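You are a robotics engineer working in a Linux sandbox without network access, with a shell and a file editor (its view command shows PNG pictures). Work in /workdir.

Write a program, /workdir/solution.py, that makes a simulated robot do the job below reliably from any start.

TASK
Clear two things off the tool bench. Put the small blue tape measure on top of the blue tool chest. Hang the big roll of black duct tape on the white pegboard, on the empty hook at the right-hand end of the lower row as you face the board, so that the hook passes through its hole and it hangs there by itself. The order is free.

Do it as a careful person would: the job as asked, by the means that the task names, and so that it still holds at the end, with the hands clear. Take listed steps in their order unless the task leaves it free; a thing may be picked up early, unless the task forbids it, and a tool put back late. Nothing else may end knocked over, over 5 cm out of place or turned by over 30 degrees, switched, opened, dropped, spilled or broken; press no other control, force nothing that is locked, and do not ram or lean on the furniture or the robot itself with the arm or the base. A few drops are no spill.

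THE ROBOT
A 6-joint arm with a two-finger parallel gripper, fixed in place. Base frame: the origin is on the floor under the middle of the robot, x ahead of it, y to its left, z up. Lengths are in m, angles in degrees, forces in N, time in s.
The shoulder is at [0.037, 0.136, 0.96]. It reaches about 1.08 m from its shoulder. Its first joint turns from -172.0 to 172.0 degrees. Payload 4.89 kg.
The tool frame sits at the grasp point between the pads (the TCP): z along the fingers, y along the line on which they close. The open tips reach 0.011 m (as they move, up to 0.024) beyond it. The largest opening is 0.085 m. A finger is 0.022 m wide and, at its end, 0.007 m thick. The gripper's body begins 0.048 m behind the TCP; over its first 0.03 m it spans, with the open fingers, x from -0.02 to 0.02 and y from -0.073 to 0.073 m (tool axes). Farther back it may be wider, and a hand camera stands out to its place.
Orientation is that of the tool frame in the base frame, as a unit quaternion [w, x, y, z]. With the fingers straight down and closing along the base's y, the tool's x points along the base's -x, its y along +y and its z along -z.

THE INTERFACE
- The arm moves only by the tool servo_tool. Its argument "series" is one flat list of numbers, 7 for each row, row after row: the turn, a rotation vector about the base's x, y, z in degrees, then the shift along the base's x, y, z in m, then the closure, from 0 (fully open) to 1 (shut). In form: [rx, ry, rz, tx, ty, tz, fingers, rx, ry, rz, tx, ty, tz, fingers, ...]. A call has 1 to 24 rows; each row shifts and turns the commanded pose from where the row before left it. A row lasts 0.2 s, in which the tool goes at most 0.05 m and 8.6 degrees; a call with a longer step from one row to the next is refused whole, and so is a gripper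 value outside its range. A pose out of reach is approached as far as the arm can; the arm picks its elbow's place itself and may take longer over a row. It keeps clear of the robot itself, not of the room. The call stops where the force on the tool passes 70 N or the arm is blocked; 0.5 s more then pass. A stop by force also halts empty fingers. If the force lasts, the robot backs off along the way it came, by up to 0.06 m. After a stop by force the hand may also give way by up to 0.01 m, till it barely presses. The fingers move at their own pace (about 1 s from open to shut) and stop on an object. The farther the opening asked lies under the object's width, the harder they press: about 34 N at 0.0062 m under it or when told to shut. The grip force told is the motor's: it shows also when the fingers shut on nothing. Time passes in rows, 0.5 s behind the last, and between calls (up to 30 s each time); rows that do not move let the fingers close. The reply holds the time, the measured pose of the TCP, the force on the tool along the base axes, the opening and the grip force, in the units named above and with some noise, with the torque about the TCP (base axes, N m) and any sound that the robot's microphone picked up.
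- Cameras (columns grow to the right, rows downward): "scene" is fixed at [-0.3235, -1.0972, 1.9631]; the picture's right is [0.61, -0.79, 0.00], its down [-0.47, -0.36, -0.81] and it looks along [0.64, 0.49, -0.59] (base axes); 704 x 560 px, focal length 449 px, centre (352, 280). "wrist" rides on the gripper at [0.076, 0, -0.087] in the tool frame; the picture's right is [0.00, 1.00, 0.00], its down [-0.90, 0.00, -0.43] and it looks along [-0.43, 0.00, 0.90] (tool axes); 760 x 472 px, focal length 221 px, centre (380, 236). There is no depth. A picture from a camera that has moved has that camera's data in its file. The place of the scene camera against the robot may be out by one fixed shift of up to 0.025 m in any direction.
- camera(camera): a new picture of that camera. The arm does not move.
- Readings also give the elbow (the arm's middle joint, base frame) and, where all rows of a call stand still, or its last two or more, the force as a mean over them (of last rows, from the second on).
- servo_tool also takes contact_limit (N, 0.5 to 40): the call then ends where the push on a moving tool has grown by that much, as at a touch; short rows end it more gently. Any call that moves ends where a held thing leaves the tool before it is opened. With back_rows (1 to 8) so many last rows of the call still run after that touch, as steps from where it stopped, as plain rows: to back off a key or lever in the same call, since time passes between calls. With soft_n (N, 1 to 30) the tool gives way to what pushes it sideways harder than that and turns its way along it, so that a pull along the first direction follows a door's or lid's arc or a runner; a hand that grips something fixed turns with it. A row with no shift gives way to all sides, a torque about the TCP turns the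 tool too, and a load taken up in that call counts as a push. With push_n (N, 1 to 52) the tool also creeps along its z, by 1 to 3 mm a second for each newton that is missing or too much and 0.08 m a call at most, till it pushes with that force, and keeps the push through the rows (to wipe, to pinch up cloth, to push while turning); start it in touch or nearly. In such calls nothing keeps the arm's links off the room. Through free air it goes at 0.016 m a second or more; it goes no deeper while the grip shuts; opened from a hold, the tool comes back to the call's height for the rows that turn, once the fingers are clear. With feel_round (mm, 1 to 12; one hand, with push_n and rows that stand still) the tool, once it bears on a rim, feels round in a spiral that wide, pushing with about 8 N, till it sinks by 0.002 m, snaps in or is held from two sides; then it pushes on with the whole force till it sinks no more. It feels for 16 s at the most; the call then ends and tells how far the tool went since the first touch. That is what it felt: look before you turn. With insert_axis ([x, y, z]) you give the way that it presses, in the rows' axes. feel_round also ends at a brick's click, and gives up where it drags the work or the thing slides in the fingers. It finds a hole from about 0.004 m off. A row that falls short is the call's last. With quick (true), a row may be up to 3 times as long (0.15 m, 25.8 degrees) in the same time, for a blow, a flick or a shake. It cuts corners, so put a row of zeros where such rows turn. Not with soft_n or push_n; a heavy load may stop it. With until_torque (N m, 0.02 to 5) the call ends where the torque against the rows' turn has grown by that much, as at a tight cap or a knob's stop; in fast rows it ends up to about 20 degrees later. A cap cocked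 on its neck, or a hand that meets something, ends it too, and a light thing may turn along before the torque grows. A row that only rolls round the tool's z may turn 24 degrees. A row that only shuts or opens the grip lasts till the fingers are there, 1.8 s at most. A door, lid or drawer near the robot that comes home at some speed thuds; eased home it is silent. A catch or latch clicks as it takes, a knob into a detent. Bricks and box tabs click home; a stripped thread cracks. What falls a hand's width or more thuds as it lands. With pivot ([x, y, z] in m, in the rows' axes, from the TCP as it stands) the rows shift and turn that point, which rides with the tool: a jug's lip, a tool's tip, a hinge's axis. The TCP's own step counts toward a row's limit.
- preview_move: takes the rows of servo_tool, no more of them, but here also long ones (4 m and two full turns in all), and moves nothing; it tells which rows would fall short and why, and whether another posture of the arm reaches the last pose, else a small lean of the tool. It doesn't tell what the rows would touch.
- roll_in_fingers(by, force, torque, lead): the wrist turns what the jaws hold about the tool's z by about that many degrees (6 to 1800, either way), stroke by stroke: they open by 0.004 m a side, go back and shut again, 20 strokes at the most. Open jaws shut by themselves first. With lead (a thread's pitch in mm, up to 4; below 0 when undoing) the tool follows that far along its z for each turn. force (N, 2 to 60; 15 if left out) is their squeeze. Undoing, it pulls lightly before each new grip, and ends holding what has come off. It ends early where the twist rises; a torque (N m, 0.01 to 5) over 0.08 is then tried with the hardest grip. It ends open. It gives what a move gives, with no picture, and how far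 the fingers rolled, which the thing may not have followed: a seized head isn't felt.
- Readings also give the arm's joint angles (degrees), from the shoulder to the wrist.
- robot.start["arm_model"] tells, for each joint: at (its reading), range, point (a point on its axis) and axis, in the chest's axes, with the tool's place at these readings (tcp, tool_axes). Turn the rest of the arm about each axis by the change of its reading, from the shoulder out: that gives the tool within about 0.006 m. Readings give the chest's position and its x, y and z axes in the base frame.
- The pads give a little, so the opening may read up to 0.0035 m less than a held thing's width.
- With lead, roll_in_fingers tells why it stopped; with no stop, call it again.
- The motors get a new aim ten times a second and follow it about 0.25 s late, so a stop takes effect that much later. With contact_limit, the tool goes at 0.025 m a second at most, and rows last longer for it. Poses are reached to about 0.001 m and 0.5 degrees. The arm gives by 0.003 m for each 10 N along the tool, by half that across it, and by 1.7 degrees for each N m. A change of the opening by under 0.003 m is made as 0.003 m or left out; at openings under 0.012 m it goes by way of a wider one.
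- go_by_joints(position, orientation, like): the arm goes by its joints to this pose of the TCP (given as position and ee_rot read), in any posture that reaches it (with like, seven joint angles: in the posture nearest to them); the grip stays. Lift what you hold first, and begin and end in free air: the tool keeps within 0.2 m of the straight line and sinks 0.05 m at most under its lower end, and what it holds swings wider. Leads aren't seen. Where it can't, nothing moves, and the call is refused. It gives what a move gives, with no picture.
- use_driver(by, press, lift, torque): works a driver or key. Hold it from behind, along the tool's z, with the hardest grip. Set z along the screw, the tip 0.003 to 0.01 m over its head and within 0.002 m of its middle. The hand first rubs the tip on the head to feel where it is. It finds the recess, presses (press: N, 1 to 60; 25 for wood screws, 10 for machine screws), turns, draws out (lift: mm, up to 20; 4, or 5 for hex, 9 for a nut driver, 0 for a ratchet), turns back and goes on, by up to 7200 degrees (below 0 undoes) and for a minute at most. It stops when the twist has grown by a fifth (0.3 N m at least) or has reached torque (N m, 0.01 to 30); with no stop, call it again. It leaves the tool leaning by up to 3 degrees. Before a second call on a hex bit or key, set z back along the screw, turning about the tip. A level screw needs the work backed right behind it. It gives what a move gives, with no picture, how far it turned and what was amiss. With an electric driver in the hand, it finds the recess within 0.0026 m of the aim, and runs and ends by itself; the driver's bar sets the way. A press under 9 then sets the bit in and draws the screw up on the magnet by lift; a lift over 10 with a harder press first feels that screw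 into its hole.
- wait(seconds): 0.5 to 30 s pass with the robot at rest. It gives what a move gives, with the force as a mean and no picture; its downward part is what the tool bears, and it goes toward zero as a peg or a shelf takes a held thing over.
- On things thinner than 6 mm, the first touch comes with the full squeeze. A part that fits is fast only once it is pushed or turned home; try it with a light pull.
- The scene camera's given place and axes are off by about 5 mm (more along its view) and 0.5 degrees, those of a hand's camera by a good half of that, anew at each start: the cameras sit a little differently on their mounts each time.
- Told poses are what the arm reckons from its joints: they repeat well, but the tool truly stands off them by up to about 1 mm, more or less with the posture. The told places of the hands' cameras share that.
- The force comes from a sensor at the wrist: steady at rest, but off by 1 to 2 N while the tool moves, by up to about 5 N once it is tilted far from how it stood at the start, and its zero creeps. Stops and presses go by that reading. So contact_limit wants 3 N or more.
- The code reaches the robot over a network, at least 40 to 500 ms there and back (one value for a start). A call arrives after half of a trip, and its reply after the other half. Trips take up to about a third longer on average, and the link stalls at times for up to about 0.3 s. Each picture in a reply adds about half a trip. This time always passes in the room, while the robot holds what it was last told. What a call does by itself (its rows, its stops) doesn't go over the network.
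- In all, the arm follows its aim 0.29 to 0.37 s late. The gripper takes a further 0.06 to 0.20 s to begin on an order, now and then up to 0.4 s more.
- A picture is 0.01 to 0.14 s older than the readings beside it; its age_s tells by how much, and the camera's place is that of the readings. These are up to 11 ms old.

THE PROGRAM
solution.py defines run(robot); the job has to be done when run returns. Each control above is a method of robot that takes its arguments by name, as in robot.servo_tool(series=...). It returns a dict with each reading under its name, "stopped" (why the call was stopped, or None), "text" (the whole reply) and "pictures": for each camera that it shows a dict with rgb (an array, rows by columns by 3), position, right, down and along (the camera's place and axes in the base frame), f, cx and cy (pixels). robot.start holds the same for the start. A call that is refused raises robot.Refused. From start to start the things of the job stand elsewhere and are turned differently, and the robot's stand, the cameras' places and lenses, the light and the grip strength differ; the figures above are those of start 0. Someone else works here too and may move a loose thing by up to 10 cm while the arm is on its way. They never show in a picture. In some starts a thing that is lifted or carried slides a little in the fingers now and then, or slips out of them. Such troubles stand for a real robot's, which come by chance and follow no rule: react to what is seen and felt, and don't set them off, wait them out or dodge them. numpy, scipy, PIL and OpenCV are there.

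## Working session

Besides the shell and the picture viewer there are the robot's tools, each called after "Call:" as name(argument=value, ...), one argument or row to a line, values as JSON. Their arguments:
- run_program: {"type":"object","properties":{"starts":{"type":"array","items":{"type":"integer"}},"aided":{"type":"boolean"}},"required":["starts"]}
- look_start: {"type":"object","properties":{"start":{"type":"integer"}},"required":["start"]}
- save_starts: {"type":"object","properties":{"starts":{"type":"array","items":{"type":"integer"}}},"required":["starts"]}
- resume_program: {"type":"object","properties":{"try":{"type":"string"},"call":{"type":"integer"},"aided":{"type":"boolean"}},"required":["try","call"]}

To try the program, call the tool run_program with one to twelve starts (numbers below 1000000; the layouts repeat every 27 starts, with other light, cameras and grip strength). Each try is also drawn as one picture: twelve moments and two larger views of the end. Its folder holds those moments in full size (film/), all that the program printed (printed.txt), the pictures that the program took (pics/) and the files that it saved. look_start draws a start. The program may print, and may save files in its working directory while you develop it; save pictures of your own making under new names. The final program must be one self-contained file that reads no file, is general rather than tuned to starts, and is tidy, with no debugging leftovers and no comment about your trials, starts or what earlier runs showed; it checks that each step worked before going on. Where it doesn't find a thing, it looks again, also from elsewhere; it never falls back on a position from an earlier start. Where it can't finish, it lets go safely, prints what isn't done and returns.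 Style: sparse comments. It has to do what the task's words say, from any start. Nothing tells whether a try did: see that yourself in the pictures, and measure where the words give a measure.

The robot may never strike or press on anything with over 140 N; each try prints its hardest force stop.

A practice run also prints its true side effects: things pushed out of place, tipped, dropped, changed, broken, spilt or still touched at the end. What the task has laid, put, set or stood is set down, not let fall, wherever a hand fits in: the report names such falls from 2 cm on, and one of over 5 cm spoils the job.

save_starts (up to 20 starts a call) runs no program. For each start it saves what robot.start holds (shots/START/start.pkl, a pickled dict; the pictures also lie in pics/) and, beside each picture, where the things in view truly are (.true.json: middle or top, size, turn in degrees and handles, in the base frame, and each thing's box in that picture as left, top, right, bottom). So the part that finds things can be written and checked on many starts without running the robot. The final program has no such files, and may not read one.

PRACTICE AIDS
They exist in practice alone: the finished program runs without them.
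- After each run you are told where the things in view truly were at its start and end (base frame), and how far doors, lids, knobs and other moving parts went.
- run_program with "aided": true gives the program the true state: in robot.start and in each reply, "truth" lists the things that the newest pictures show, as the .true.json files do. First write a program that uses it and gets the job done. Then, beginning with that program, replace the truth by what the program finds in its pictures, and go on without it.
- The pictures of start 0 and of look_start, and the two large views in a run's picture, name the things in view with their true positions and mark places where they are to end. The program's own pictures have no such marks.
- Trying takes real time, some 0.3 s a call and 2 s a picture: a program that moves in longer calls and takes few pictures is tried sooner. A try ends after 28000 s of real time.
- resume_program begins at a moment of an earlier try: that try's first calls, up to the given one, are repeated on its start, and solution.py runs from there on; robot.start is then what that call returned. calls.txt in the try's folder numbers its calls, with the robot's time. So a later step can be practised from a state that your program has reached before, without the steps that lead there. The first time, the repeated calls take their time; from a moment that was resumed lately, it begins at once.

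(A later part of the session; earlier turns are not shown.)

```bash
cd /workdir && sed -n 480,940p solution.py
```

```text
                return None
            legs.append(Leg(start, end, spin, path))
            start, joints = end, path[-1]
        return legs

    def series(self, rows):
        return [float(value) for row in rows for value in (*row, self.closure)]

    def allowed(self, legs):
        """Whether the robot itself would go along the legs, clear of its own body."""
        shares = np.linspace(0, 1, 24 // len(legs) + 1)
        rows = [row for leg in legs for row in steps([pose_between(leg.start, leg.end, leg.spin, s) for s in shares])]
        try:
            return not self.robot.preview_move(series=self.series(rows)).get("would fall short")
        except self.robot.Refused:
            return False

    def route(self, goal, *onward):
        """The poses of a clear way to the goal, from which the onward poses are in reach, or None."""
        rise, over = ((level(p, max(p[2], CARRY_Z)), r) for p, r in (self.pose, goal))
        home, tight = self.room.home, []
        for via in ([], [over], [rise], [home], [rise, over], [home, over], [rise, home], [rise, home, over]):
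            legs = self.plan(*via, goal, *onward)
            if legs is None:
                continue
            gaps = [self.clearance(joints) for leg in legs[:len(via) + 1] for joints in leg.joints]
            if min(gaps) < min(0.03, gaps[0], gaps[-1]) - 0.003:
                tight.append((min(gaps), legs, via))
            elif gaps[-1] > 0 and self.allowed(legs):
                return [*via, goal]
        tight.sort(key=lambda option: -option[0])
        return next(([*via, goal] for gap, legs, via in tight if gap > 0.005 and self.allowed(legs)), None)

    def send(self, rows, **options):
        """Runs rows of turn and shift; True if they ended at a touch."""
        reply = self.robot.servo_tool(series=self.series(rows), **options)
        self.read(reply)
        stop = reply["stopped"] or ""
        if self.holding and (self.gap < 0.008 or "left the tool" in stop):
            self.load = None
            raise Setback("it slipped out of the fingers")
        touched = "as much as was asked" in stop
        if stop and not touched:
            raise Setback(stop)
        return touched

    def move(self, position, rotation=None, speed=0.2, **options):
        end = position, self.rotation if rotation is None else rotation
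        legs = self.plan(end)
        spin = legs[0].spin if legs else 0.0
        angle = angle_between(self.rotation, end[1]) + abs(spin)
        count = max(1, int(np.ceil(max(np.linalg.norm(position - self.position) / 0.2, angle / 0.72) / speed)))
        weights = [0.25, 0.5, 0.75] + [1] * (count - 3) + [0.75, 0.5, 0.25] if count > 2 else [1] * count
        poses = [pose_between(self.pose, end, spin, s) for s in np.cumsum([0] + weights) / sum(weights)]
        for first in range(0, len(weights), 24):
            part = poses[first:first + 25]
            if self.send(steps(part), **options):
                return True
            if not self.is_at(part[-1], 0.012, 4):
                raise Setback("the arm fell short of its aim")
        return False

    def feel(self, position, rotation=None, limit=6, speed=0.025):
        """Moves slowly; True if it touched something on the way."""
        return self.move(position, rotation, speed, contact_limit=limit)

    def lower(self, z):
        """Lowers what it holds until it rests, which is expected with the TCP at this height."""
        if self.position[2] > z + 0.008:
            self.feel(level(self.position, z + 0.006))
        if not self.feel(level(self.position, z - 0.02), limit=4, speed=0.008):
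            raise Setback("nothing bore the load")

    def travel(self, goal, *onward):
        """Goes to the goal by a clear way; False, with no move, if there is none."""
        route = self.route(goal, *onward)
        for pose in route or []:
            self.move(*pose, speed=0.15 if self.holding else 0.2)
        return route is not None

    def views(self, poses):
        """Pictures from those of the poses that the hand can get to."""
        return (self.look() for pose in poses if self.travel(pose))

    def open(self, gap=MAX_GAP):
        self.load, self.closure = None, 1 - gap / MAX_GAP
        self.send([(0,) * 6])

    def grasp(self, width, load):
        self.closure = 1.0
        self.send([(0,) * 6] * 2)
        if abs(self.gap - width) > 0.006:
            raise Setback(f"the fingers closed to {self.gap:.3f} m instead of {width:.3f} m")
        self.load = load


@dataclass
class Grip:
    pose: tuple
    width: float
    cost: float = 0.0


class Roll:
    """Its pose is that of its visible face, with z pointing out of it."""

    name, opening, standoff = "duct tape", 0.05, 0.075
    spheres = np.c_[0.033 * spokes(UP, 8) - UP * ROLL_WIDTH / 2, np.full(8, 0.028)]

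    def __init__(self, room):
        self.room = room
        self.depth = GRIP_DEPTHS[0]

    def search(self, view, middle, half_length, half_depth):
        face = spot_ring(view, self.room.level_grid(middle + UP * ROLL_WIDTH, half_length, half_depth), UP, 0.7)
        return None if face is None else (face, frame(UP, self.room.left))

    def sight(self, view, pose, floor):
        flat = level(pose[0], floor + ROLL_WIDTH)
        faces = (spot_ring(view, self.room.level_grid(flat + rise * UP, 0.13, 0.13), UP, 0.4) for rise in (0, 0.012))
        fit = next(filter(None, (fit_ring(view, face, UP) for face in faces if face is not None)), None)
        if fit is None:
            return None
        face, axis = fit
        if face[2] < flat[2] - 0.014:
            face, axis = view.on_plane(view.project(face), flat, UP), UP
        elif face[2] < flat[2] + 0.014 and axis[2] > np.cos(np.radians(5)):
            face, axis = level(face, flat[2]), UP
        return face, frame(axis, self.room.left)

    def grips(self, pose):
        """Pinches of the wall, one finger in the hole."""
        face, axis = pose[0], pose[1][:, 2]
        for outward in spokes(UP, 12) @ pose[1].T:
            yield Grip((face + GRIP_RADIUS * outward - self.depth * axis, frame(-axis, np.cross(axis, outward))),
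                       ROLL_GRIP)

    def in_hand(self, view, hand):
        """Its pose in the tool's frame, or None."""
        position, rotation = hand
        for depth, tip in product((self.depth, self.depth - 0.012), np.radians([0, 15, -15])):
            held = rotation @ turn([0, 1, 0], tip)
            fit = fit_ring(view, position + held @ [0, -GRIP_RADIUS, -depth], -held[:, 2])
            if fit:
                return (fit[0] - position) @ rotation, frame(fit[1] @ rotation, np.array([1.0, 0, 0]))
        return None


class Measure:
    """Its pose is that of its middle, with x along the blade and z away from its flat foot."""

    name, opening, standoff = "tape measure", MAX_GAP, 0.085
    spheres = np.array([[0, 0, 0, 0.042]])

    def __init__(self, room, tint):
        self.room, self.tint = room, tint

    def search(self, view, middle, half_length, half_depth):
        grid = self.room.level_grid(middle + UP * 0.04, half_length, half_depth)
        return MeasureFinder(view, self.tint).search(grid, middle[2])

    def sight(self, view, pose, floor):
        quality, *seen = MeasureFinder(view, self.tint).near(pose[0], floor)
        return seen if quality > 0.55 else self.search(view, level(pose[0], floor), 0.15, 0.15)

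    def grips(self, pose):
        """Across its narrower way, else along it; leaning, as the reach to the chest needs."""
        middle, (_, sideways, topward) = pose[0], pose[1].T
        across, narrow, rise = ((sideways, MEASURE_WIDTH, 0) if abs(sideways[2]) < 0.5
                                else (topward, MEASURE_HEIGHT, 0.004))
        ways = (across, narrow, 0), (np.cross(UP, across), MEASURE_LENGTH, 1.1)
        leans = (-20, 0), (20, 0.25), (-30, 0.3), (30, 0.5)
        for (closing, width, way_cost), sign, (lean, lean_cost) in product(ways, (1, -1), leans):
            rotation = turn(sign * closing, np.radians(lean)) @ frame(-UP, np.cross(sign * closing, UP))
            yield Grip((middle + rise * UP, rotation), width, way_cost + lean_cost)

    def shows_on_chest(self, view):
        grid = self.room.level_grid(self.room.point(0, 0, CHEST_Z + 0.03), MAT_LENGTH / 2 - 0.01, MAT_WIDTH / 2 - 0.01)
        blue = view.sample(MeasureFinder(view, self.tint).blue * view.clear, grid) > 0.5
        return cv2.boxFilter(np.float32(blue), -1, (25, 25), normalize=False).max() * 0.0025 ** 2 > 1.5e-4


class Job:
    def __init__(self, robot):
        self.arm = Arm(robot)
        self.room = self.roll = self.measure = self.plate = None
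        self.reached_for = self.taken_from = None
        self.failed_grips = []

    def room_guesses(self):
        arm = self.arm
        yield find_chest(arm.look("scene"), arm.position, 1.2)
        for bearing in np.radians([0, -35, -70, -105, 35, 70]):
            ahead = heading(bearing)
            pose = 0.5 * ahead + 1.5 * UP, frame(0.6 * ahead - UP, -ahead)
            legs = arm.plan(pose)
            if legs and arm.allowed(legs):
                arm.move(*pose)
                yield find_chest(arm.look(), 0.8 * ahead, 0.6)

    def survey(self):
        """Finds the chest, which gives the room's axes, and the two things on the bench."""
        arm = self.arm
        arm.move(level(arm.position, max(arm.position[2], CARRY_Z + 0.04)))
        for guess in filter(None, self.room_guesses()):
            arm.room = guess
            rooms = (find_chest(view, guess.origin, 0.12) for view in arm.views(guess.chest_outlooks()))
            room = arm.room = next(filter(None, rooms), None)
            if room:
                break
        else:
            raise NotFound("the tool chest was not found")
        view = next(arm.views(room.bench_outlooks()), None)
        if view is None:
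            raise NotFound("the bench is out of reach")
        bench = room.level_grid(room.point(-0.32, 0.6, BENCH_Z), 0.3, 0.12)
        tint = np.median(view.sample(view.tints(), bench)[view.sample(view.clear, bench) > 0.99], axis=0)
        self.room, self.roll, self.measure = room, Roll(room), Measure(room, tint)
        for thing in self.roll, self.measure:
            self.on_bench(thing, view)

    def note(self, thing, pose):
        if pose is not None:
            self.room.loose[thing] = placed(thing.spheres, pose)
        return pose

    def on_bench(self, thing, view):
        return self.note(thing, thing.search(view, self.room.point(-0.2, 0.5, BENCH_Z), 0.8, 0.32))

    def find_hook(self):
        arm, room = self.arm, self.room
        places = [(-0.1, 0.36, 1.5), (-0.1, 0.36, 1.62), (-0.05, 0.46, 1.56), (-0.05, 0.26, 1.56)]
        views = []
        for view in arm.views([(room.point(*place), room.facing) for place in places]):
            views.append(view)
            rough = find_plate(views, room, room.point(0.19, 0.35, 1.6), 0.05, 0.3) if len(views) > 1 else None
            if rough is None:
                continue
            before = rough - 0.19 * room.inward + 0.076 * room.left
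            close = list(arm.views([(before + rise * UP, room.facing) for rise in (0.02, -0.07)]))
            self.plate = find_plate(close, room, rough, 0.02, 0.075) if len(close) > 1 else None
            if self.plate is not None:
                return
        raise NotFound("the empty hook was not found")

    def search(self, thing):
        """The thing's pose and the height of what it rests on."""
        for view in self.arm.views(self.room.bench_outlooks()):
            pose = self.on_bench(thing, view)
            if pose is not None:
                for other in set(self.room.loose) - {thing}:
                    self.on_bench(other, view)
                return pose, BENCH_Z
        if thing is self.roll:
            for view in self.arm.views(self.room.chest_outlooks()):
                pose = thing.search(view, self.room.point(0, 0, CHEST_Z), MAT_LENGTH / 2, MAT_WIDTH / 2)
                if pose is not None:
                    return pose, CHEST_Z
        raise NotFound(f"the {thing.name} was not found")

    def ranked_grips(self, thing, pose):
        arm, ranked = self.arm, []
        for grip in thing.grips(pose):
            legs = arm.plan(backed_off(grip.pose, thing.standoff), grip.pose)
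            if legs is None:
                continue
            space = min(0.025, *map(arm.clearance, legs[1].joints))
            margin = min(0.3, *map(arm.kinematics.margin, legs[1].joints))
            turning = abs(legs[0].joints[-1, 5] - arm.joints[5])
            failures = sum(np.linalg.norm(p - grip.pose[0]) < 0.04 and angle_between(r, grip.pose[1]) < 0.6
                           for p, r in self.failed_grips)
            if space > -0.008:
                ranked.append((40 * space + 3 * margin - 0.15 * turning - grip.cost - failures, grip))
        return [grip for _, grip in sorted(ranked, key=lambda option: -option[0])]

    def pick(self, thing):
        """Takes the thing and lifts it over the clear middle of the bench."""
        arm, room = self.arm, self.room
        arm.open(thing.opening)
        pose, floor = self.search(thing)
        room.loose.pop(thing, None)
        for _ in range(6):
            grips = self.ranked_grips(thing, pose)
            grip = next((g for g in grips if arm.is_at(backed_off(g.pose, thing.standoff), 0.015, 10)), None)
            if grip:
                break
            grip = next((g for g in grips if arm.travel(backed_off(g.pose, thing.standoff), g.pose)), None)
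            if grip is None:
                self.note(thing, pose)
                raise NotFound(f"the {thing.name} is out of reach")
            pose = thing.sight(arm.look(), pose, floor)
            if pose is None:
                self.failed_grips.append(grip.pose)
                raise Setback("it does not show from close by")
        else:
            raise Setback("it does not stay in one place")
        self.reached_for = thing
        arm.move(*backed_off(grip.pose, thing.standoff - 0.01), speed=0.05)
        if arm.feel(*grip.pose):
            self.failed_grips.append(grip.pose)
            raise Setback("the fingers met something on the way down")
        seen = thing.sight(arm.look(), pose, floor)
        if seen is not None and np.linalg.norm(seen[0] - pose[0]) > 0.025:
            raise Setback("it has moved")
        gripped = (pose[0] - arm.position) @ arm.rotation, arm.rotation.T @ pose[1]
        arm.grasp(grip.width, placed(thing.spheres, gripped))
        self.taken_from = grip.pose
        arm.move(arm.position + 0.09 * UP, speed=0.1)
        if floor == BENCH_Z:
            arm.travel((room.home[0], arm.rotation))

    def release(self, gap, retreat):
        self.arm.open(gap)
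        self.reached_for = None
        self.arm.move(retreat, speed=0.06)

    def at_hook(self, held, out, up):
        """The hand's pose that holds the roll square to the board with its face so far out from the plate and up."""
        room = self.room
        rotation = room.facing @ np.diag([1, -1, -1]) @ held[1].T
        return self.plate - out * room.inward + up * UP - rotation @ held[0], rotation

    def threading(self, held):
        """The hand's poses before the hook, with the hook through the hole, and just over the prongs.

        At the end of the arm's reach the roll passes lower over the tips and stays farther out."""
        def deepest(up, most):
            for out in np.arange(0.07, most, 0.002):
                pose = self.at_hook(held, out, up)
                if self.arm.plan(backed_off(pose, 0.07), pose, backed_off(pose, -0.003)):
                    return pose
            return None

        low = deepest(HANG_HEIGHT + 0.004, PRONG_BEND - 0.002)
        for margin, most in ((0.014, 0.08), (0.01, 0.084), (0.006, PRONG_TIP[0])):
            up = PRONG_TIP[1] + margin - HANG_DROP
            high = deepest(up, most)
            if low and high:
                return self.at_hook(held, 0.16, up), high, low
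        return None

    def roll_in_hand(self):
        held = self.roll.in_hand(self.arm.look(), self.arm.pose)
        if held is None or held[1][2, 2] > -np.cos(np.radians(25)):
            raise Setback("it has slid too far in the fingers")
        return held

    def roll_is_on_hook(self, face):
        inward, left, up = (face - self.plate) @ self.room.axes.T
        return -inward < PRONG_TIP[0] + 0.004 and abs(left) < 0.015 and abs(up - HANG_HEIGHT) < 0.01

    def roll_hangs(self):
        if self.plate is None:
            return False
        room = self.room
        grid = plane_grid(self.plate - 0.07 * room.inward + HANG_HEIGHT * UP, room.left, UP, 0.03, 0.03, 0.002)
        for view in self.arm.views([(self.plate - out * room.inward - 0.06 * UP, room.facing) for out in (0.19, 0.24)]):
            face = spot_ring(view, grid, room.inward, 0.4)
            fit = None if face is None else fit_ring(view, face, -room.inward)
            if fit and self.roll_is_on_hook(fit[0]):
                return True
        return False

    def hang_roll(self):
        arm, roll = self.arm, self.roll
        if self.plate is None:
            self.find_hook()
        for depth in GRIP_DEPTHS:
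            held = np.array([0, -GRIP_RADIUS, -depth]), np.diag([1.0, -1, -1])
            if self.threading(held):
                break
        roll.depth = depth
        self.pick(roll)
        if not arm.travel(self.at_hook(held, 0.19, HANG_HEIGHT + 0.03)):
            raise NotFound("the hook is out of reach")
        way = self.threading(self.roll_in_hand())
        if way is None:
            raise Setback("the hook is out of reach with this grip")
        front, high, low = way
        arm.move(*front, speed=0.08)
        try:
            if arm.feel(*high):
                raise Setback("the roll met the hook")
            arm.feel(*low)
            arm.lower(low[0][2] - 0.004)
            if not self.roll_is_on_hook(arm.position + arm.rotation @ self.roll_in_hand()[0]):
                raise Setback("the roll does not sit on the hook")
        except Setback:
            if arm.holding:
                arm.feel(level(arm.position, high[0][2]))
                arm.feel(*front, limit=12)
            raise
        self.release(0.04, arm.position - 0.1 * self.room.inward)
        if not self.roll_hangs():
            raise Setback("it did not stay on the hook")

    def measure_is_on_chest(self):
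        return any(map(self.measure.shows_on_chest, self.arm.views(self.room.chest_outlooks())))

    def place_measure(self):
        arm, room = self.arm, self.room
        self.pick(self.measure)
        position, rotation = self.taken_from
        z, spots = position[2] + CHEST_Z - BENCH_Z, []
        for (inward, left), yaw in product(((-0.03, 0.16), (-0.06, 0.2)), np.arange(18) * np.pi / 9):
            rest = room.point(inward, left, z), turn(UP, yaw) @ rotation
            hover = rest[0] + 0.06 * UP, rest[1]
            legs = arm.plan(hover, rest, backed_off(rest, 0.08))
            if legs:
                margin = min(0.3, *(arm.kinematics.margin(leg.joints[-1]) for leg in legs))
                spots.append((3 * margin - left - 0.15 * abs(legs[0].joints[-1, 5] - arm.joints[5]), hover, rest))
        if not any(arm.travel(hover, rest) for _, hover, rest in sorted(spots, key=lambda spot: -spot[0])):
            raise NotFound("the top of the chest is out of reach")
        arm.lower(z)
        self.release(MAX_GAP, level(arm.position, z) - 0.08 * arm.rotation[:, 2])
        if not self.measure_is_on_chest():
            raise Setback("it does not show on the chest")

    def let_go(self):
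        """Sets a held thing back where it was taken and draws the open hand away."""
        arm = self.arm
        if arm.holding:
            position, rotation = self.taken_from
            arm.travel((position + 0.08 * UP, rotation))
            arm.lower(position[2])
        if self.reached_for:
            self.release(self.reached_for.opening, backed_off(arm.pose, 0.07)[0])

    def park(self):
        self.arm.travel(self.room.home)

    def attempt(self, step, is_done=lambda: False):
        """Repeats the step until it has worked or cannot work."""
        hopeless = False
        for tries_left in reversed(range(ATTEMPTS)):
            try:
                self.let_go()
                if hopeless or not tries_left:
                    return is_done()
                step()
                return True
            except Setback as setback:
                print(f"{step.__name__}: {setback}")
                hopeless = isinstance(setback, NotFound)
        return False


def run(robot):
    job = Job(robot)
    to_do = {"the duct tape does not hang on its hook": (job.hang_roll, job.roll_hangs),
             "the tape measure is not on the tool chest": (job.place_measure, job.measure_is_on_chest)}
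    if job.attempt(job.survey):
        for _ in range(2):
            to_do = {lack: steps for lack, steps in to_do.items() if not job.attempt(*steps)}
        job.attempt(job.park)
    print("Not done: " + "; ".join(to_do) if to_do else "Done.")
```

Call:
run_program(
  starts=[312,313,314,315,316,317,318,319],
  aided=false,
)

```text
start 312: the program ran to its end; ended at 165 s after 88 calls; force stops 0; side effects: none; picture: runs/019_start312/film.png
truly, at the start (base frame, m): tape measure middle [0.44, -0.092, 0.853], turned 33.0 degrees; tool chest top top [0.301, -0.81, 1.17], turned -135.0 degrees; duct tape middle [0.318, -0.247, 0.844], turned 45.0 degrees; bottom right pegboard hook top [0.603, -0.7, 1.603], turned -135.0 degrees
truly, at the end (base frame, m): tape measure middle [0.396, -0.623, 1.203], turned 35.0 degrees; tool chest top top [0.301, -0.81, 1.17], turned -135.0 degrees; duct tape middle [0.61, -0.708, 1.567], turned 60.0 degrees; bottom right pegboard hook top [0.603, -0.7, 1.603], turned -135.0 degrees
truly, parts that move: battery charger amps knob turns from 0 (shut) to 270 (open) degrees: 0 at the start, 0 to 0 on the way, 0 at the end; battery charger volts knob turns from 0 (shut) to 270 (open) degrees: 0 at the start, 0 to 0 on the way, 0 at the end; top tool chest drawer slides from 0 (shut) to 215 (open) mm: 0 at the start, 0 to 0 on the way, 0 at the end; second tool chest drawer slides from 0 (shut) to 215 (open) mm: 0 at the start, 0 to 0 on the way, 0 at the end; third tool chest drawer slides from 0 (shut) to 215 (open) mm: 0 at the start, 0 to 0 on the way, 0 at the end; bottom tool chest drawer slides from 0 (shut) to 215 (open) mm: 0 at the start, 0 to 0 on the way, 0 at the end
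hang_roll: it slipped out of the fingers
Done.

start 313: the program ran to its end; ended at 252 s after 104 calls; force stops 0; side effects: none; picture: runs/019_start313/film.png
truly, at the start (base frame, m): tape measure middle [0.541, -0.276, 0.853], turned -122.0 degrees; tool chest top top [0.301, -0.81, 1.17], turned -135.0 degrees; duct tape middle [0.318, -0.247, 0.844], turned 45.0 degrees; bottom right pegboard hook top [0.603, -0.7, 1.603], turned -135.0 degrees
truly, at the end (base frame, m): tape measure middle [0.405, -0.631, 1.203], turned -173.0 degrees; tool chest top top [0.301, -0.81, 1.17], turned -135.0 degrees; duct tape middle [0.612, -0.708, 1.568], turned -139.0 degrees; bottom right pegboard hook top [0.603, -0.7, 1.603], turned -135.0 degrees
truly, parts that move: battery charger amps knob turns from 0 (shut) to 270 (open) degrees: 0 at the start, 0 to 0 on the way, 0 at the end; battery charger volts knob turns from 0 (shut) to 270 (open) degrees: 0 at the start, 0 to 0 on the way, 0 at the end; battery charger power button slides from 0 (shut) to 2 (open) mm: -0 at the start, -0 to -0 on the way, -0 at the end; third right seal cabinet drawer slides from 0 (shut) to 125 (open) mm: 0 at the start, 0 to 0 on the way, 0 at the end; second right seal cabinet drawer slides from 0 (shut) to 125 (open) mm: 0 at the start, 0 to 0 on the way, 0 at the end; bottom right seal cabinet drawer slides from 0 (shut) to 125 (open) mm: 0 at the start, 0 to 0 on the way, 0 at the end; top right seal cabinet drawer slides from 0 (shut) to 125 (open) mm: 0 at the start, 0 to 0 on the way, 0 at the end; bottom third seal cabinet drawer slides from 0 (shut) to 125 (open) mm: 0 at the start, 0 to 0 on the way, 0 at the end
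place_measure: it slipped out of the fingers
place_measure: it slipped out of the fingers
Done.

start 314: the program ran to its end; ended at 162 s after 93 calls; force stops 0; side effects: none; picture: runs/019_start314/film.png
truly, at the start (base frame, m): tape measure middle [0.04, 0.552, 0.853], turned 45.0 degrees; tool chest top top [0.81, 0.301, 1.17], turned -45.0 degrees; duct tape middle [0.247, 0.318, 0.844], turned 135.0 degrees; bottom right pegboard hook top [0.7, 0.603, 1.603], turned -45.0 degrees; top tool chest drawer middle [0.757, 0.248, 1.1], slid to 0.0 (shut 0.0, open 0.215); second tool chest drawer middle [0.757, 0.248, 1.031], slid to 0.0 (shut 0.0, open 0.215); rubber gloves middle [0.531, 0.103, 0.828], turned -45.0 degrees; third tool chest drawer middle [0.757, 0.248, 0.961], slid to 0.0 (shut 0.0, open 0.215)
truly, at the end (base frame, m): tape measure middle [0.618, 0.397, 1.203], turned -56.0 degrees; tool chest top top [0.81, 0.301, 1.17], turned -45.0 degrees; duct tape middle [0.709, 0.611, 1.567], turned -51.0 degrees; bottom right pegboard hook top [0.7, 0.603, 1.603], turned -45.0 degrees
truly, parts that move: top tool chest drawer slides from 0 (shut) to 215 (open) mm: 0 at the start, 0 to 0 on the way, 0 at the end; second tool chest drawer slides from 0 (shut) to 215 (open) mm: 0 at the start, 0 to 0 on the way, 0 at the end; third tool chest drawer slides from 0 (shut) to 215 (open) mm: 0 at the start, 0 to 0 on the way, 0 at the end; battery charger amps knob turns from 0 (shut) to 270 (open) degrees: 0 at the start, 0 to 0 on the way, 0 at the end; battery charger volts knob turns from 0 (shut) to 270 (open) degrees: 0 at the start, 0 to 0 on the way, 0 at the end; third right seal cabinet drawer slides from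 0 (shut) to 125 (open) mm: 0 at the start, 0 to 0 on the way, 0 at the end; second right seal cabinet drawer slides from 0 (shut) to 125 (open) mm: 0 at the start, 0 to 0 on the way, 0 at the end; bottom right seal cabinet drawer slides from 0 (shut) to 125 (open) mm: 0 at the start, 0 to 0 on the way, 0 at the end
hang_roll: it has moved
Done.

start 315: the program ran to its end; ended at 216 s after 100 calls; force stops 0; side effects: none; picture: runs/019_start315/film.png
truly, at the start (base frame, m): tape measure middle [0.688, -0.023, 0.853], turned -96.0 degrees; tool chest top top [0.336, -0.774, 1.17], turned -135.0 degrees; duct tape middle [0.354, -0.212, 0.844], turned 45.0 degrees; bottom right pegboard hook top [0.638, -0.664, 1.603], turned -135.0 degrees
truly, at the end (base frame, m): tape measure middle [0.426, -0.587, 1.203], turned -165.0 degrees; tool chest top top [0.336, -0.774, 1.17], turned -135.0 degrees; duct tape middle [0.645, -0.672, 1.567], turned 58.0 degrees; bottom right pegboard hook top [0.638, -0.664, 1.603], turned -135.0 degrees
truly, parts that move: battery charger amps knob turns from 0 (shut) to 270 (open) degrees: 0 at the start, 0 to 0 on the way, 0 at the end; battery charger volts knob turns from 0 (shut) to 270 (open) degrees: 0 at the start, 0 to 0 on the way, 0 at the end; third right seal cabinet drawer slides from 0 (shut) to 125 (open) mm: 0 at the start, 0 to 0 on the way, 0 at the end; second right seal cabinet drawer slides from 0 (shut) to 125 (open) mm: 0 at the start, 0 to 0 on the way, 0 at the end; bottom right seal cabinet drawer slides from 0 (shut) to 125 (open) mm: 0 at the start, 0 to 0 on the way, 0 at the end; third third seal cabinet drawer slides from 0 (shut) to 125 (open) mm: 0 at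 the start, 0 to 0 on the way, 0 at the end; top right seal cabinet drawer slides from 0 (shut) to 125 (open) mm: 0 at the start, 0 to 0 on the way, 0 at the end; second third seal cabinet drawer slides from 0 (shut) to 125 (open) mm: 0 at the start, 0 to 0 on the way, 0 at the end
place_measure: it slipped out of the fingers
place_measure: it slipped out of the fingers
Done.

start 316: the program ran to its end; ended at 335 s after 150 calls; force stops 0; side effects: none; picture: runs/019_start316/film.png
truly, at the start (base frame, m): tape measure middle [0.626, -0.26, 0.853], turned 56.0 degrees; tool chest top top [0.336, -0.774, 1.17], turned -135.0 degrees; duct tape middle [0.354, -0.212, 0.844], turned 45.0 degrees; bottom right pegboard hook top [0.638, -0.664, 1.603], turned -135.0 degrees
truly, at the end (base frame, m): tape measure middle [0.431, -0.585, 1.186], turned 23.0 degrees; tool chest top top [0.336, -0.774, 1.17], turned -135.0 degrees; duct tape middle [0.645, -0.671, 1.567], turned 56.0 degrees; bottom right pegboard hook top [0.638, -0.664, 1.603], turned -135.0 degrees
truly, parts that move: battery charger amps knob turns from 0 (shut) to 270 (open) degrees: 0 at the start, 0 to 0 on the way, 0 at the end; battery charger volts knob turns from 0 (shut) to 270 (open) degrees: 0 at the start, 0 to 0 on the way, 0 at the end; third right seal cabinet drawer slides from 0 (shut) to 125 (open) mm: 0 at the start, 0 to 0 on the way, 0 at the end; second right seal cabinet drawer slides from 0 (shut) to 125 (open) mm: 0 at the start, 0 to 0 on the way, 0 at the end; bottom right seal cabinet drawer slides from 0 (shut) to 125 (open) mm: 0 at the start, 0 to 0 on the way, 0 at the end; top right seal cabinet drawer slides from 0 (shut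) to 125 (open) mm: 0 at the start, 0 to 0 on the way, 0 at the end; third third seal cabinet drawer slides from 0 (shut) to 125 (open) mm: 0 at the start, 0 to 0 on the way, 0 at the end; second third seal cabinet drawer slides from 0 (shut) to 125 (open) mm: 0 at the start, 0 to 0 on the way, 0 at the end
hang_roll: it slipped out of the fingers
place_measure: it slipped out of the fingers
place_measure: it slipped out of the fingers
place_measure: it slipped out of the fingers
place_measure: it slipped out of the fingers
Done.

start 317: the program ran to its end; ended at 143 s after 72 calls; force stops 0; side effects: none; picture: runs/019_start317/film.png
truly, at the start (base frame, m): tape measure middle [0.497, -0.318, 0.853], turned 135.0 degrees; tool chest top top [0.301, -0.81, 1.17], turned -135.0 degrees; duct tape middle [0.318, -0.247, 0.844], turned 45.0 degrees; bottom right pegboard hook top [0.603, -0.7, 1.603], turned -135.0 degrees
truly, at the end (base frame, m): tape measure middle [0.392, -0.684, 1.203], turned 117.0 degrees; tool chest top top [0.301, -0.81, 1.17], turned -135.0 degrees; duct tape middle [0.61, -0.706, 1.568], turned 103.0 degrees; bottom right pegboard hook top [0.603, -0.7, 1.603], turned -135.0 degrees
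truly, parts that move: battery charger amps knob turns from 0 (shut) to 270 (open) degrees: 0 at the start, 0 to 0 on the way, 0 at the end; battery charger volts knob turns from 0 (shut) to 270 (open) degrees: 0 at the start, 0 to 0 on the way, 0 at the end; third right seal cabinet drawer slides from 0 (shut) to 125 (open) mm: 0 at the start, 0 to 0 on the way, 0 at the end; second right seal cabinet drawer slides from 0 (shut) to 125 (open) mm: 0 at the start, 0 to 0 on the way, 0 at the end; bottom right seal cabinet drawer slides from 0 (shut) to 125 (open) mm: 0 at the start, 0 to 0 on the way, 0 at the end; battery charger power button slides from 0 (shut) to 2 (open) mm: -0 at the start, -0 to -0 on the way, -0 at the end; top right seal cabinet drawer slides from 0 (shut) to 125 (open) mm: 0 at the start, 0 to 0 on the way, 0 at the end; top tool chest drawer slides from 0 (shut) to 215 (open) mm: 0 at the start, 0 to 0 on the way, 0 at the end
Done.

start 318: the program ran to its end; ended at 154 s after 72 calls; force stops 0; side effects: none; picture: runs/019_start318/film.png
truly, at the start (base frame, m): tape measure middle [0.511, -0.296, 0.853], turned 102.0 degrees; tool chest top top [0.301, -0.81, 1.17], turned -135.0 degrees; duct tape middle [0.318, -0.247, 0.844], turned 45.0 degrees; bottom right pegboard hook top [0.603, -0.7, 1.603], turned -135.0 degrees
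truly, at the end (base frame, m): tape measure middle [0.397, -0.679, 1.203], turned 83.0 degrees; tool chest top top [0.301, -0.81, 1.17], turned -135.0 degrees; duct tape middle [0.61, -0.708, 1.567], turned -144.0 degrees; bottom right pegboard hook top [0.603, -0.7, 1.603], turned -135.0 degrees
truly, parts that move: battery charger amps knob turns from 0 (shut) to 270 (open) degrees: 0 at the start, 0 to 0 on the way, 0 at the end; battery charger volts knob turns from 0 (shut) to 270 (open) degrees: 0 at the start, 0 to 0 on the way, 0 at the end; third right seal cabinet drawer slides from 0 (shut) to 125 (open) mm: 0 at the start, 0 to 0 on the way, 0 at the end; second right seal cabinet drawer slides from 0 (shut) to 125 (open) mm: 0 at the start, 0 to 0 on the way, 0 at the end; bottom right seal cabinet drawer slides from 0 (shut) to 125 (open) mm: 0 at the start, 0 to 0 on the way, 0 at the end; top right seal cabinet drawer slides from 0 (shut) to 125 (open) mm: 0 at the start, 0 to 0 on the way, 0 at the end; top tool chest drawer slides from 0 (shut) to 215 (open) mm: 0 at the start, 0 to 0 on the way, 0 at the end; second tool chest drawer slides from 0 (shut) to 215 (open) mm: 0 at the start, 0 to 0 on the way, 0 at the end
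Done.

start 319: the program ran to its end; ended at 257 s after 134 calls; force stops 0; side effects: none; picture: runs/019_start319/film.png
truly, at the start (base frame, m): tape measure middle [0.673, -0.106, 0.853], turned 125.0 degrees; tool chest top top [0.301, -0.81, 1.17], turned -135.0 degrees; duct tape middle [0.318, -0.247, 0.844], turned 45.0 degrees; bottom right pegboard hook top [0.603, -0.7, 1.603], turned -135.0 degrees
truly, at the end (base frame, m): tape measure middle [0.401, -0.629, 1.203], turned -142.0 degrees; tool chest top top [0.301, -0.81, 1.17], turned -135.0 degrees; duct tape middle [0.612, -0.707, 1.567], turned -162.0 degrees; bottom right pegboard hook top [0.603, -0.7, 1.603], turned -135.0 degrees
truly, parts that move: battery charger amps knob turns from 0 (shut) to 270 (open) degrees: 0 at the start, 0 to 0 on the way, 0 at the end; battery charger volts knob turns from 0 (shut) to 270 (open) degrees: 0 at the start, 0 to 0 on the way, 0 at the end; third right seal cabinet drawer slides from 0 (shut) to 125 (open) mm: 0 at the start, 0 to 0 on the way, 0 at the end; second right seal cabinet drawer slides from 0 (shut) to 125 (open) mm: 0 at the start, 0 to 0 on the way, 0 at the end; bottom right seal cabinet drawer slides from 0 (shut) to 125 (open) mm: 0 at the start, 0 to 0 on the way, 0 at the end; third third seal cabinet drawer slides from 0 (shut) to 125 (open) mm: 0 at the start, 0 to 0 on the way, 0 at the end; top right seal cabinet drawer slides from 0 (shut) to 125 (open) mm: 0 at the start, 0 to 0 on the way, 0 at the end; second third seal cabinet drawer slides from 0 (shut) to 125 (open) mm: 0 at the start, 0 to 0 on the way, 0 at the end
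hang_roll: it slipped out of the fingers
place_measure: it slipped out of the fingers
place_measure: it slipped out of the fingers
place_measure: it slipped out of the fingers
Done.
```

Call:
run_program(
  starts=[320,321,322,323,324,325,326],
  aided=false,
)

```text
start 320: the program ran to its end; ended at 406 s after 171 calls; force stops 0; side effects: none; picture: runs/020_start320/film.png
truly, at the start (base frame, m): tape measure middle [0.457, -0.348, 0.853], turned -68.0 degrees; tool chest top top [0.301, -0.81, 1.17], turned -135.0 degrees; duct tape middle [0.318, -0.247, 0.844], turned 45.0 degrees; bottom right pegboard hook top [0.603, -0.7, 1.603], turned -135.0 degrees
truly, at the end (base frame, m): tape measure middle [0.4, -0.626, 1.186], turned 45.0 degrees; tool chest top top [0.301, -0.81, 1.17], turned -135.0 degrees; duct tape middle [0.61, -0.706, 1.567], turned -176.0 degrees; bottom right pegboard hook top [0.603, -0.7, 1.603], turned -135.0 degrees
truly, parts that move: battery charger amps knob turns from 0 (shut) to 270 (open) degrees: 0 at the start, 0 to 0 on the way, 0 at the end; battery charger volts knob turns from 0 (shut) to 270 (open) degrees: 0 at the start, 0 to 0.5 on the way, 0.5 at the end; battery charger power button slides from 0 (shut) to 2 (open) mm: -0 at the start, -0 to -0 on the way, -0 at the end; third right seal cabinet drawer slides from 0 (shut) to 125 (open) mm: 0 at the start, 0 to 0 on the way, 0 at the end; second right seal cabinet drawer slides from 0 (shut) to 125 (open) mm: 0 at the start, 0 to 0 on the way, 0 at the end; bottom right seal cabinet drawer slides from 0 (shut) to 125 (open) mm: 0 at the start, 0 to 0 on the way, 0 at the end; top right seal cabinet drawer slides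 from 0 (shut) to 125 (open) mm: 0 at the start, 0 to 0 on the way, 0 at the end; third third seal cabinet drawer slides from 0 (shut) to 125 (open) mm: 0 at the start, 0 to 0 on the way, 0 at the end
hang_roll: the fingers met something on the way down
place_measure: it slipped out of the fingers
place_measure: it slipped out of the fingers
place_measure: the fingers closed to 0.040 m instead of 0.033 m
place_measure: the fingers closed to 0.041 m instead of 0.033 m
place_measure: it slipped out of the fingers
place_measure: it slipped out of the fingers
Done.

start 321: the program ran to its end; ended at 172 s after 85 calls; force stops 0; side effects: none; picture: runs/020_start321/film.png
truly, at the start (base frame, m): tape measure middle [0.58, -0.103, 0.853], turned -127.0 degrees; tool chest top top [0.336, -0.845, 1.17], turned -135.0 degrees; duct tape middle [0.354, -0.283, 0.844], turned 45.0 degrees; bottom right pegboard hook top [0.638, -0.735, 1.603], turned -135.0 degrees
truly, at the end (base frame, m): tape measure middle [0.439, -0.665, 1.203], turned -106.0 degrees; tool chest top top [0.336, -0.845, 1.17], turned -135.0 degrees; duct tape middle [0.646, -0.74, 1.567], turned -150.0 degrees; bottom right pegboard hook top [0.638, -0.735, 1.603], turned -135.0 degrees
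truly, parts that move: battery charger amps knob turns from 0 (shut) to 270 (open) degrees: 0 at the start, 0 to 0 on the way, 0 at the end; battery charger volts knob turns from 0 (shut) to 270 (open) degrees: 0 at the start, 0 to 0 on the way, 0 at the end; third right seal cabinet drawer slides from 0 (shut) to 125 (open) mm: 0 at the start, 0 to 0 on the way, 0 at the end; second right seal cabinet drawer slides from 0 (shut) to 125 (open) mm: 0 at the start, 0 to 0 on the way, 0 at the end; bottom right seal cabinet drawer slides from 0 (shut) to 125 (open) mm: 0 at the start, 0 to 0 on the way, 0 at the end; top right seal cabinet drawer slides from 0 (shut) to 125 (open) mm: 0 at the start, 0 to 0 on the way, 0 at the end; battery charger power button slides from 0 (shut) to 2 (open) mm: -0 at the start, -0 to -0 on the way, -0 at the end; top tool chest drawer slides from 0 (shut) to 215 (open) mm: 0 at the start, 0 to 0 on the way, 0 at the end
hang_roll: the fingers closed to 0.000 m instead of 0.021 m
Done.

start 322: the program ran to its end; ended at 201 s after 88 calls; force stops 0; side effects: none; picture: runs/020_start322/film.png
truly, at the start (base frame, m): tape measure middle [0.472, -0.013, 0.853], turned 156.0 degrees; tool chest top top [0.265, -0.845, 1.17], turned -135.0 degrees; duct tape middle [0.283, -0.283, 0.844], turned 45.0 degrees; bottom right pegboard hook top [0.568, -0.735, 1.603], turned -135.0 degrees
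truly, at the end (base frame, m): tape measure middle [0.367, -0.66, 1.203], turned -142.0 degrees; tool chest top top [0.265, -0.845, 1.17], turned -135.0 degrees; duct tape middle [0.571, -0.739, 1.567], turned -146.0 degrees; bottom right pegboard hook top [0.568, -0.735, 1.603], turned -135.0 degrees
truly, parts that move: battery charger amps knob turns from 0 (shut) to 270 (open) degrees: 0 at the start, 0 to 0 on the way, 0 at the end; battery charger volts knob turns from 0 (shut) to 270 (open) degrees: 0 at the start, 0 to 0 on the way, 0 at the end; top tool chest drawer slides from 0 (shut) to 215 (open) mm: 0 at the start, 0 to 0 on the way, 0 at the end; second tool chest drawer slides from 0 (shut) to 215 (open) mm: 0 at the start, 0 to 0 on the way, 0 at the end
hang_roll: it slipped out of the fingers
Done.

start 323: the program ran to its end; ended at 729 s after 376 calls; force stops 0; side effects: none; picture: runs/020_start323/film.png
truly, at the start (base frame, m): tape measure middle [0.405, -0.08, 0.853], turned -143.0 degrees; tool chest top top [0.301, -0.81, 1.17], turned -135.0 degrees; duct tape middle [0.318, -0.247, 0.844], turned 45.0 degrees; bottom right pegboard hook top [0.603, -0.7, 1.603], turned -135.0 degrees
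truly, at the end (base frame, m): tape measure middle [0.549, -0.096, 0.854], turned -18.0 degrees; tool chest top top [0.301, -0.81, 1.17], turned -135.0 degrees; duct tape middle [0.613, -0.708, 1.567], turned -150.0 degrees; bottom right pegboard hook top [0.603, -0.7, 1.603], turned -135.0 degrees
truly, parts that move: battery charger amps knob turns from 0 (shut) to 270 (open) degrees: 0 at the start, 0 to 0 on the way, 0 at the end; battery charger volts knob turns from 0 (shut) to 270 (open) degrees: 0 at the start, 0 to 0 on the way, 0 at the end; battery charger power button slides from 0 (shut) to 2 (open) mm: -0 at the start, -0 to -0 on the way, -0 at the end; tool bench top drawer slides from 0 (shut) to 360 (open) mm: 0 at the start, 0 to 0 on the way, 0 at the end; third right seal cabinet drawer slides from 0 (shut) to 125 (open) mm: 0 at the start, 0 to 0 on the way, 0 at the end; second right seal cabinet drawer slides from 0 (shut) to 125 (open) mm: 0 at the start, 0 to 0 on the way, 0 at the end; bottom right seal cabinet drawer slides from 0 (shut) to 125 (open) mm: 0 at the start, 0 to 0 on the way, 0 at the end; top right seal cabinet drawer slides from 0 (shut) to 125 (open) mm: 0 at the start, 0 to 0 on the way, 0 at the end
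place_measure: it slipped out of the fingers
place_measure: it slipped out of the fingers
place_measure: it slipped out of the fingers
place_measure: the fingers closed to 0.040 m instead of 0.033 m
place_measure: the fingers closed to 0.042 m instead of 0.033 m
place_measure: the fingers closed to 0.042 m instead of 0.033 m
place_measure: the fingers closed to 0.041 m instead of 0.033 m
place_measure: the fingers closed to 0.041 m instead of 0.033 m
place_measure: the fingers closed to 0.041 m instead of 0.033 m
place_measure: the fingers closed to 0.041 m instead of 0.033 m
place_measure: the fingers closed to 0.040 m instead of 0.033 m
place_measure: the fingers closed to 0.040 m instead of 0.033 m
place_measure: the fingers closed to 0.041 m instead of 0.033 m
place_measure: the fingers closed to 0.041 m instead of 0.033 m
place_measure: the fingers closed to 0.040 m instead of 0.033 m
place_measure: the fingers closed to 0.040 m instead of 0.033 m
place_measure: the fingers closed to 0.040 m instead of 0.033 m
place_measure: the fingers closed to 0.040 m instead of 0.033 m
place_measure: the fingers closed to 0.040 m instead of 0.033 m
place_measure: the fingers closed to 0.040 m instead of 0.033 m
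place_measure: the fingers closed to 0.040 m instead of 0.033 m
place_measure: the fingers closed to 0.040 m instead of 0.033 m
Not done: the tape measure is not on the tool chest

start 324: the program ran to its end; ended at 130 s after 72 calls; force stops 0; side effects: none; picture: runs/020_start324/film.png
truly, at the start (base frame, m): tape measure middle [0.501, -0.129, 0.853], turned 1.0 degrees; tool chest top top [0.301, -0.81, 1.17], turned -135.0 degrees; duct tape middle [0.318, -0.247, 0.844], turned 45.0 degrees; bottom right pegboard hook top [0.603, -0.7, 1.603], turned -135.0 degrees
truly, at the end (base frame, m): tape measure middle [0.399, -0.629, 1.203], turned 42.0 degrees; tool chest top top [0.301, -0.81, 1.17], turned -135.0 degrees; duct tape middle [0.611, -0.706, 1.567], turned -165.0 degrees; bottom right pegboard hook top [0.603, -0.7, 1.603], turned -135.0 degrees
truly, parts that move: battery charger amps knob turns from 0 (shut) to 270 (open) degrees: 0 at the start, 0 to 0 on the way, 0 at the end; battery charger volts knob turns from 0 (shut) to 270 (open) degrees: 0 at the start, 0 to 0 on the way, 0 at the end; third right seal cabinet drawer slides from 0 (shut) to 125 (open) mm: 0 at the start, 0 to 0 on the way, 0 at the end; second right seal cabinet drawer slides from 0 (shut) to 125 (open) mm: 0 at the start, 0 to 0 on the way, 0 at the end; bottom right seal cabinet drawer slides from 0 (shut) to 125 (open) mm: 0 at the start, 0 to 0 on the way, 0 at the end; top right seal cabinet drawer slides from 0 (shut) to 125 (open) mm: 0 at the start, 0 to 0 on the way, 0 at the end; top tool chest drawer slides from 0 (shut) to 215 (open) mm: 0 at the start, 0 to 0 on the way, 0 at the end; second tool chest drawer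 slides from 0 (shut) to 215 (open) mm: 0 at the start, 0 to 0 on the way, 0 at the end
Done.

start 325: the program ran to its end; ended at 181 s after 100 calls; force stops 0; side effects: none; picture: runs/020_start325/film.png
truly, at the start (base frame, m): tape measure middle [0.712, -0.113, 0.853], turned 60.0 degrees; tool chest top top [0.371, -0.739, 1.17], turned -135.0 degrees; duct tape middle [0.389, -0.177, 0.844], turned 45.0 degrees; bottom right pegboard hook top [0.674, -0.629, 1.603], turned -135.0 degrees
truly, at the end (base frame, m): tape measure middle [0.461, -0.602, 1.203], turned 50.0 degrees; tool chest top top [0.371, -0.739, 1.17], turned -135.0 degrees; duct tape middle [0.683, -0.64, 1.566], turned 60.0 degrees; bottom right pegboard hook top [0.674, -0.629, 1.603], turned -135.0 degrees
truly, parts that move: battery charger amps knob turns from 0 (shut) to 270 (open) degrees: 0 at the start, 0 to 0 on the way, 0 at the end; battery charger volts knob turns from 0 (shut) to 270 (open) degrees: 0 at the start, 0 to 0 on the way, 0 at the end; third right seal cabinet drawer slides from 0 (shut) to 125 (open) mm: 0 at the start, 0 to 0 on the way, 0 at the end; second right seal cabinet drawer slides from 0 (shut) to 125 (open) mm: 0 at the start, 0 to 0 on the way, 0 at the end; bottom right seal cabinet drawer slides from 0 (shut) to 125 (open) mm: 0 at the start, 0 to 0 on the way, 0 at the end; top right seal cabinet drawer slides from 0 (shut) to 125 (open) mm: 0 at the start, 0 to 0 on the way, 0 at the end; third third seal cabinet drawer slides from 0 (shut) to 125 (open) mm: 0 at the start, 0 to 0 on the way, 0 at the end; second third seal cabinet drawer slides from 0 (shut) to 125 (open) mm: 0 at the start, 0 to 0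 on the way, 0 at the end
hang_roll: it has moved
place_measure: it slipped out of the fingers
Done.

start 326: the program ran to its end; ended at 900 s after 347 calls; force stops 0; side effects: none; picture: runs/020_start326/film.png
truly, at the start (base frame, m): tape measure middle [0.33, -0.115, 0.853], turned 36.0 degrees; tool chest top top [0.265, -0.845, 1.17], turned -135.0 degrees; duct tape middle [0.283, -0.283, 0.844], turned 45.0 degrees; bottom right pegboard hook top [0.568, -0.735, 1.603], turned -135.0 degrees
truly, at the end (base frame, m): tape measure middle [0.495, -0.041, 0.854], turned -140.0 degrees; tool chest top top [0.265, -0.845, 1.17], turned -135.0 degrees; duct tape middle [0.575, -0.742, 1.567], turned -147.0 degrees; bottom right pegboard hook top [0.568, -0.735, 1.603], turned -135.0 degrees
truly, parts that move: battery charger amps knob turns from 0 (shut) to 270 (open) degrees: 0 at the start, 0 to 0 on the way, 0 at the end; battery charger volts knob turns from 0 (shut) to 270 (open) degrees: 0 at the start, 0 to 0 on the way, 0 at the end; top right seal cabinet drawer slides from 0 (shut) to 125 (open) mm: 0 at the start, 0 to 0 on the way, 0 at the end; top third seal cabinet drawer slides from 0 (shut) to 125 (open) mm: 0 at the start, 0 to 0 on the way, 0 at the end; second right seal cabinet drawer slides from 0 (shut) to 125 (open) mm: 0 at the start, 0 to 0 on the way, 0 at the end; second third seal cabinet drawer slides from 0 (shut) to 125 (open) mm: 0 at the start, 0 to 0 on the way, 0 at the end; top second seal cabinet drawer slides from 0 (shut) to 125 (open) mm: 0 at the start, 0 to 0 on the way, 0 at the end
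place_measure: it slipped out of the fingers
place_measure: the fingers closed to 0.044 m instead of 0.033 m
place_measure: the fingers closed to 0.043 m instead of 0.033 m
place_measure: the fingers closed to 0.043 m instead of 0.033 m
place_measure: the fingers closed to 0.043 m instead of 0.033 m
place_measure: the fingers closed to 0.044 m instead of 0.033 m
place_measure: the fingers closed to 0.043 m instead of 0.033 m
place_measure: the fingers closed to 0.043 m instead of 0.033 m
place_measure: the fingers closed to 0.043 m instead of 0.033 m
place_measure: the fingers closed to 0.043 m instead of 0.033 m
place_measure: the fingers closed to 0.043 m instead of 0.033 m
place_measure: the fingers closed to 0.043 m instead of 0.033 m
place_measure: the fingers closed to 0.044 m instead of 0.033 m
place_measure: the fingers closed to 0.043 m instead of 0.033 m
place_measure: the fingers closed to 0.043 m instead of 0.033 m
place_measure: the fingers closed to 0.043 m instead of 0.033 m
place_measure: the fingers closed to 0.044 m instead of 0.033 m
place_measure: the fingers closed to 0.043 m instead of 0.033 m
place_measure: the fingers closed to 0.043 m instead of 0.033 m
place_measure: the fingers closed to 0.043 m instead of 0.033 m
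place_measure: the fingers closed to 0.043 m instead of 0.033 m
place_measure: the fingers closed to 0.043 m instead of 0.033 m
Not done: the tape measure is not on the tool chest
```

```bash
cd /workdir && ls runs/019_start316 && cut -c1-220 runs/019_start316/calls.txt | sed -n 1,160p
```

```text
calls.txt
film
film.png
pics
printed.txt
solution.py
1 2.2 s servo_tool
2 2.8 s camera
3 4.6 s preview_move
4 8.5 s servo_tool
5 8.9 s camera
6 10.1 s preview_move
7 13.0 s servo_tool
8 13.4 s camera
9 16.5 s preview_move
10 21.2 s servo_tool
11 21.7 s camera
12 22.4 s preview_move
13 24.7 s servo_tool
14 25.2 s camera
15 26.2 s preview_move
16 28.6 s servo_tool
17 29.1 s camera
18 29.9 s preview_move
19 32.2 s servo_tool
20 32.6 s camera
21 35.3 s servo_tool
22 35.8 s preview_move
23 40.5 s servo_tool
24 40.9 s camera
25 44.6 s preview_move
26 48.4 s servo_tool
27 49.0 s camera
28 51.1 s servo_tool
29 55.6 s servo_tool
30 56.1 s camera
31 58.7 s servo_tool
32 61.4 s servo_tool
33 61.9 s preview_move
34 64.6 s servo_tool
35 66.7 s servo_tool
36 69.8 s servo_tool
37 71.3 s servo_tool
38 71.9 s preview_move
39 74.2 s servo_tool
40 74.7 s camera
41 79.0 s preview_move
42 82.5 s servo_tool
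43 82.9 s camera
44 84.9 s servo_tool
45 89.5 s servo_tool
46 90.0 s camera
47 92.7 s servo_tool
48 95.4 s servo_tool
49 95.8 s preview_move
50 100.0 s servo_tool
51 100.5 s preview_move
52 106.3 s servo_tool
53 106.8 s camera
54 108.7 s servo_tool
55 114.3 s servo_tool
56 117.2 s servo_tool
57 119.3 s servo_tool
58 119.7 s camera
59 121.7 s servo_tool
60 125.3 s servo_tool
61 125.9 s preview_move
62 127.2 s servo_tool
63 127.7 s camera
64 130.2 s servo_tool
65 130.7 s preview_move
66 135.3 s servo_tool
67 135.9 s camera
68 137.8 s preview_move
69 142.4 s servo_tool
70 142.9 s camera
71 147.3 s servo_tool
72 152.2 s servo_tool
73 152.8 s camera
74 157.0 s servo_tool
75 159.7 s servo_tool
76 160.1 s preview_move
77 162.4 s servo_tool
78 165.0 s servo_tool
79 167.9 s servo_tool
80 169.3 s servo_tool
81 169.8 s preview_move
82 174.1 s servo_tool
83 174.5 s camera
84 176.7 s preview_move
85 181.4 s servo_tool
86 181.9 s camera
87 185.7 s servo_tool
88 190.6 s servo_tool
89 191.0 s camera
90 194.8 s servo_tool
91 197.6 s servo_tool
92 198.0 s preview_move
93 200.9 s servo_tool
94 203.4 s servo_tool
95 206.3 s servo_tool
96 207.6 s servo_tool
97 208.1 s preview_move
98 212.6 s servo_tool
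99 213.0 s camera
100 215.4 s preview_move
101 219.1 s servo_tool
102 219.6 s camera
103 223.1 s servo_tool
104 228.1 s servo_tool
105 228.6 s camera
106 232.8 s servo_tool
107 235.6 s servo_tool
108 236.0 s preview_move
109 239.4 s servo_tool
110 241.9 s servo_tool
111 244.9 s servo_tool
112 246.2 s servo_tool
113 246.7 s preview_move
114 249.8 s servo_tool
115 250.2 s camera
116 252.5 s preview_move
117 256.2 s servo_tool
118 256.7 s camera
119 260.2 s servo_tool
120 265.2 s servo_tool
121 265.7 s camera
122 269.7 s servo_tool
123 272.1 s servo_tool
124 274.6 s servo_tool
125 277.5 s servo_tool
126 278.9 s servo_tool
127 279.4 s preview_move
128 282.8 s servo_tool
129 283.3 s camera
130 285.8 s preview_move
131 289.7 s servo_tool
132 290.1 s camera
133 293.1 s servo_tool
134 297.9 s servo_tool
135 298.4 s camera
136 302.4 s servo_tool
137 305.1 s servo_tool
138 305.6 s preview_move
139 309.8 s servo_tool
140 310.5 s preview_move
141 314.9 s servo_tool
142 318.6 s servo_tool
143 320.5 s servo_tool
144 322.2 s servo_tool
145 325.3 s servo_tool
146 325.8 s preview_move
147 330.5 s servo_tool
148 330.9 s camera
149 331.7 s preview_move
150 334.7 s servo_tool
```

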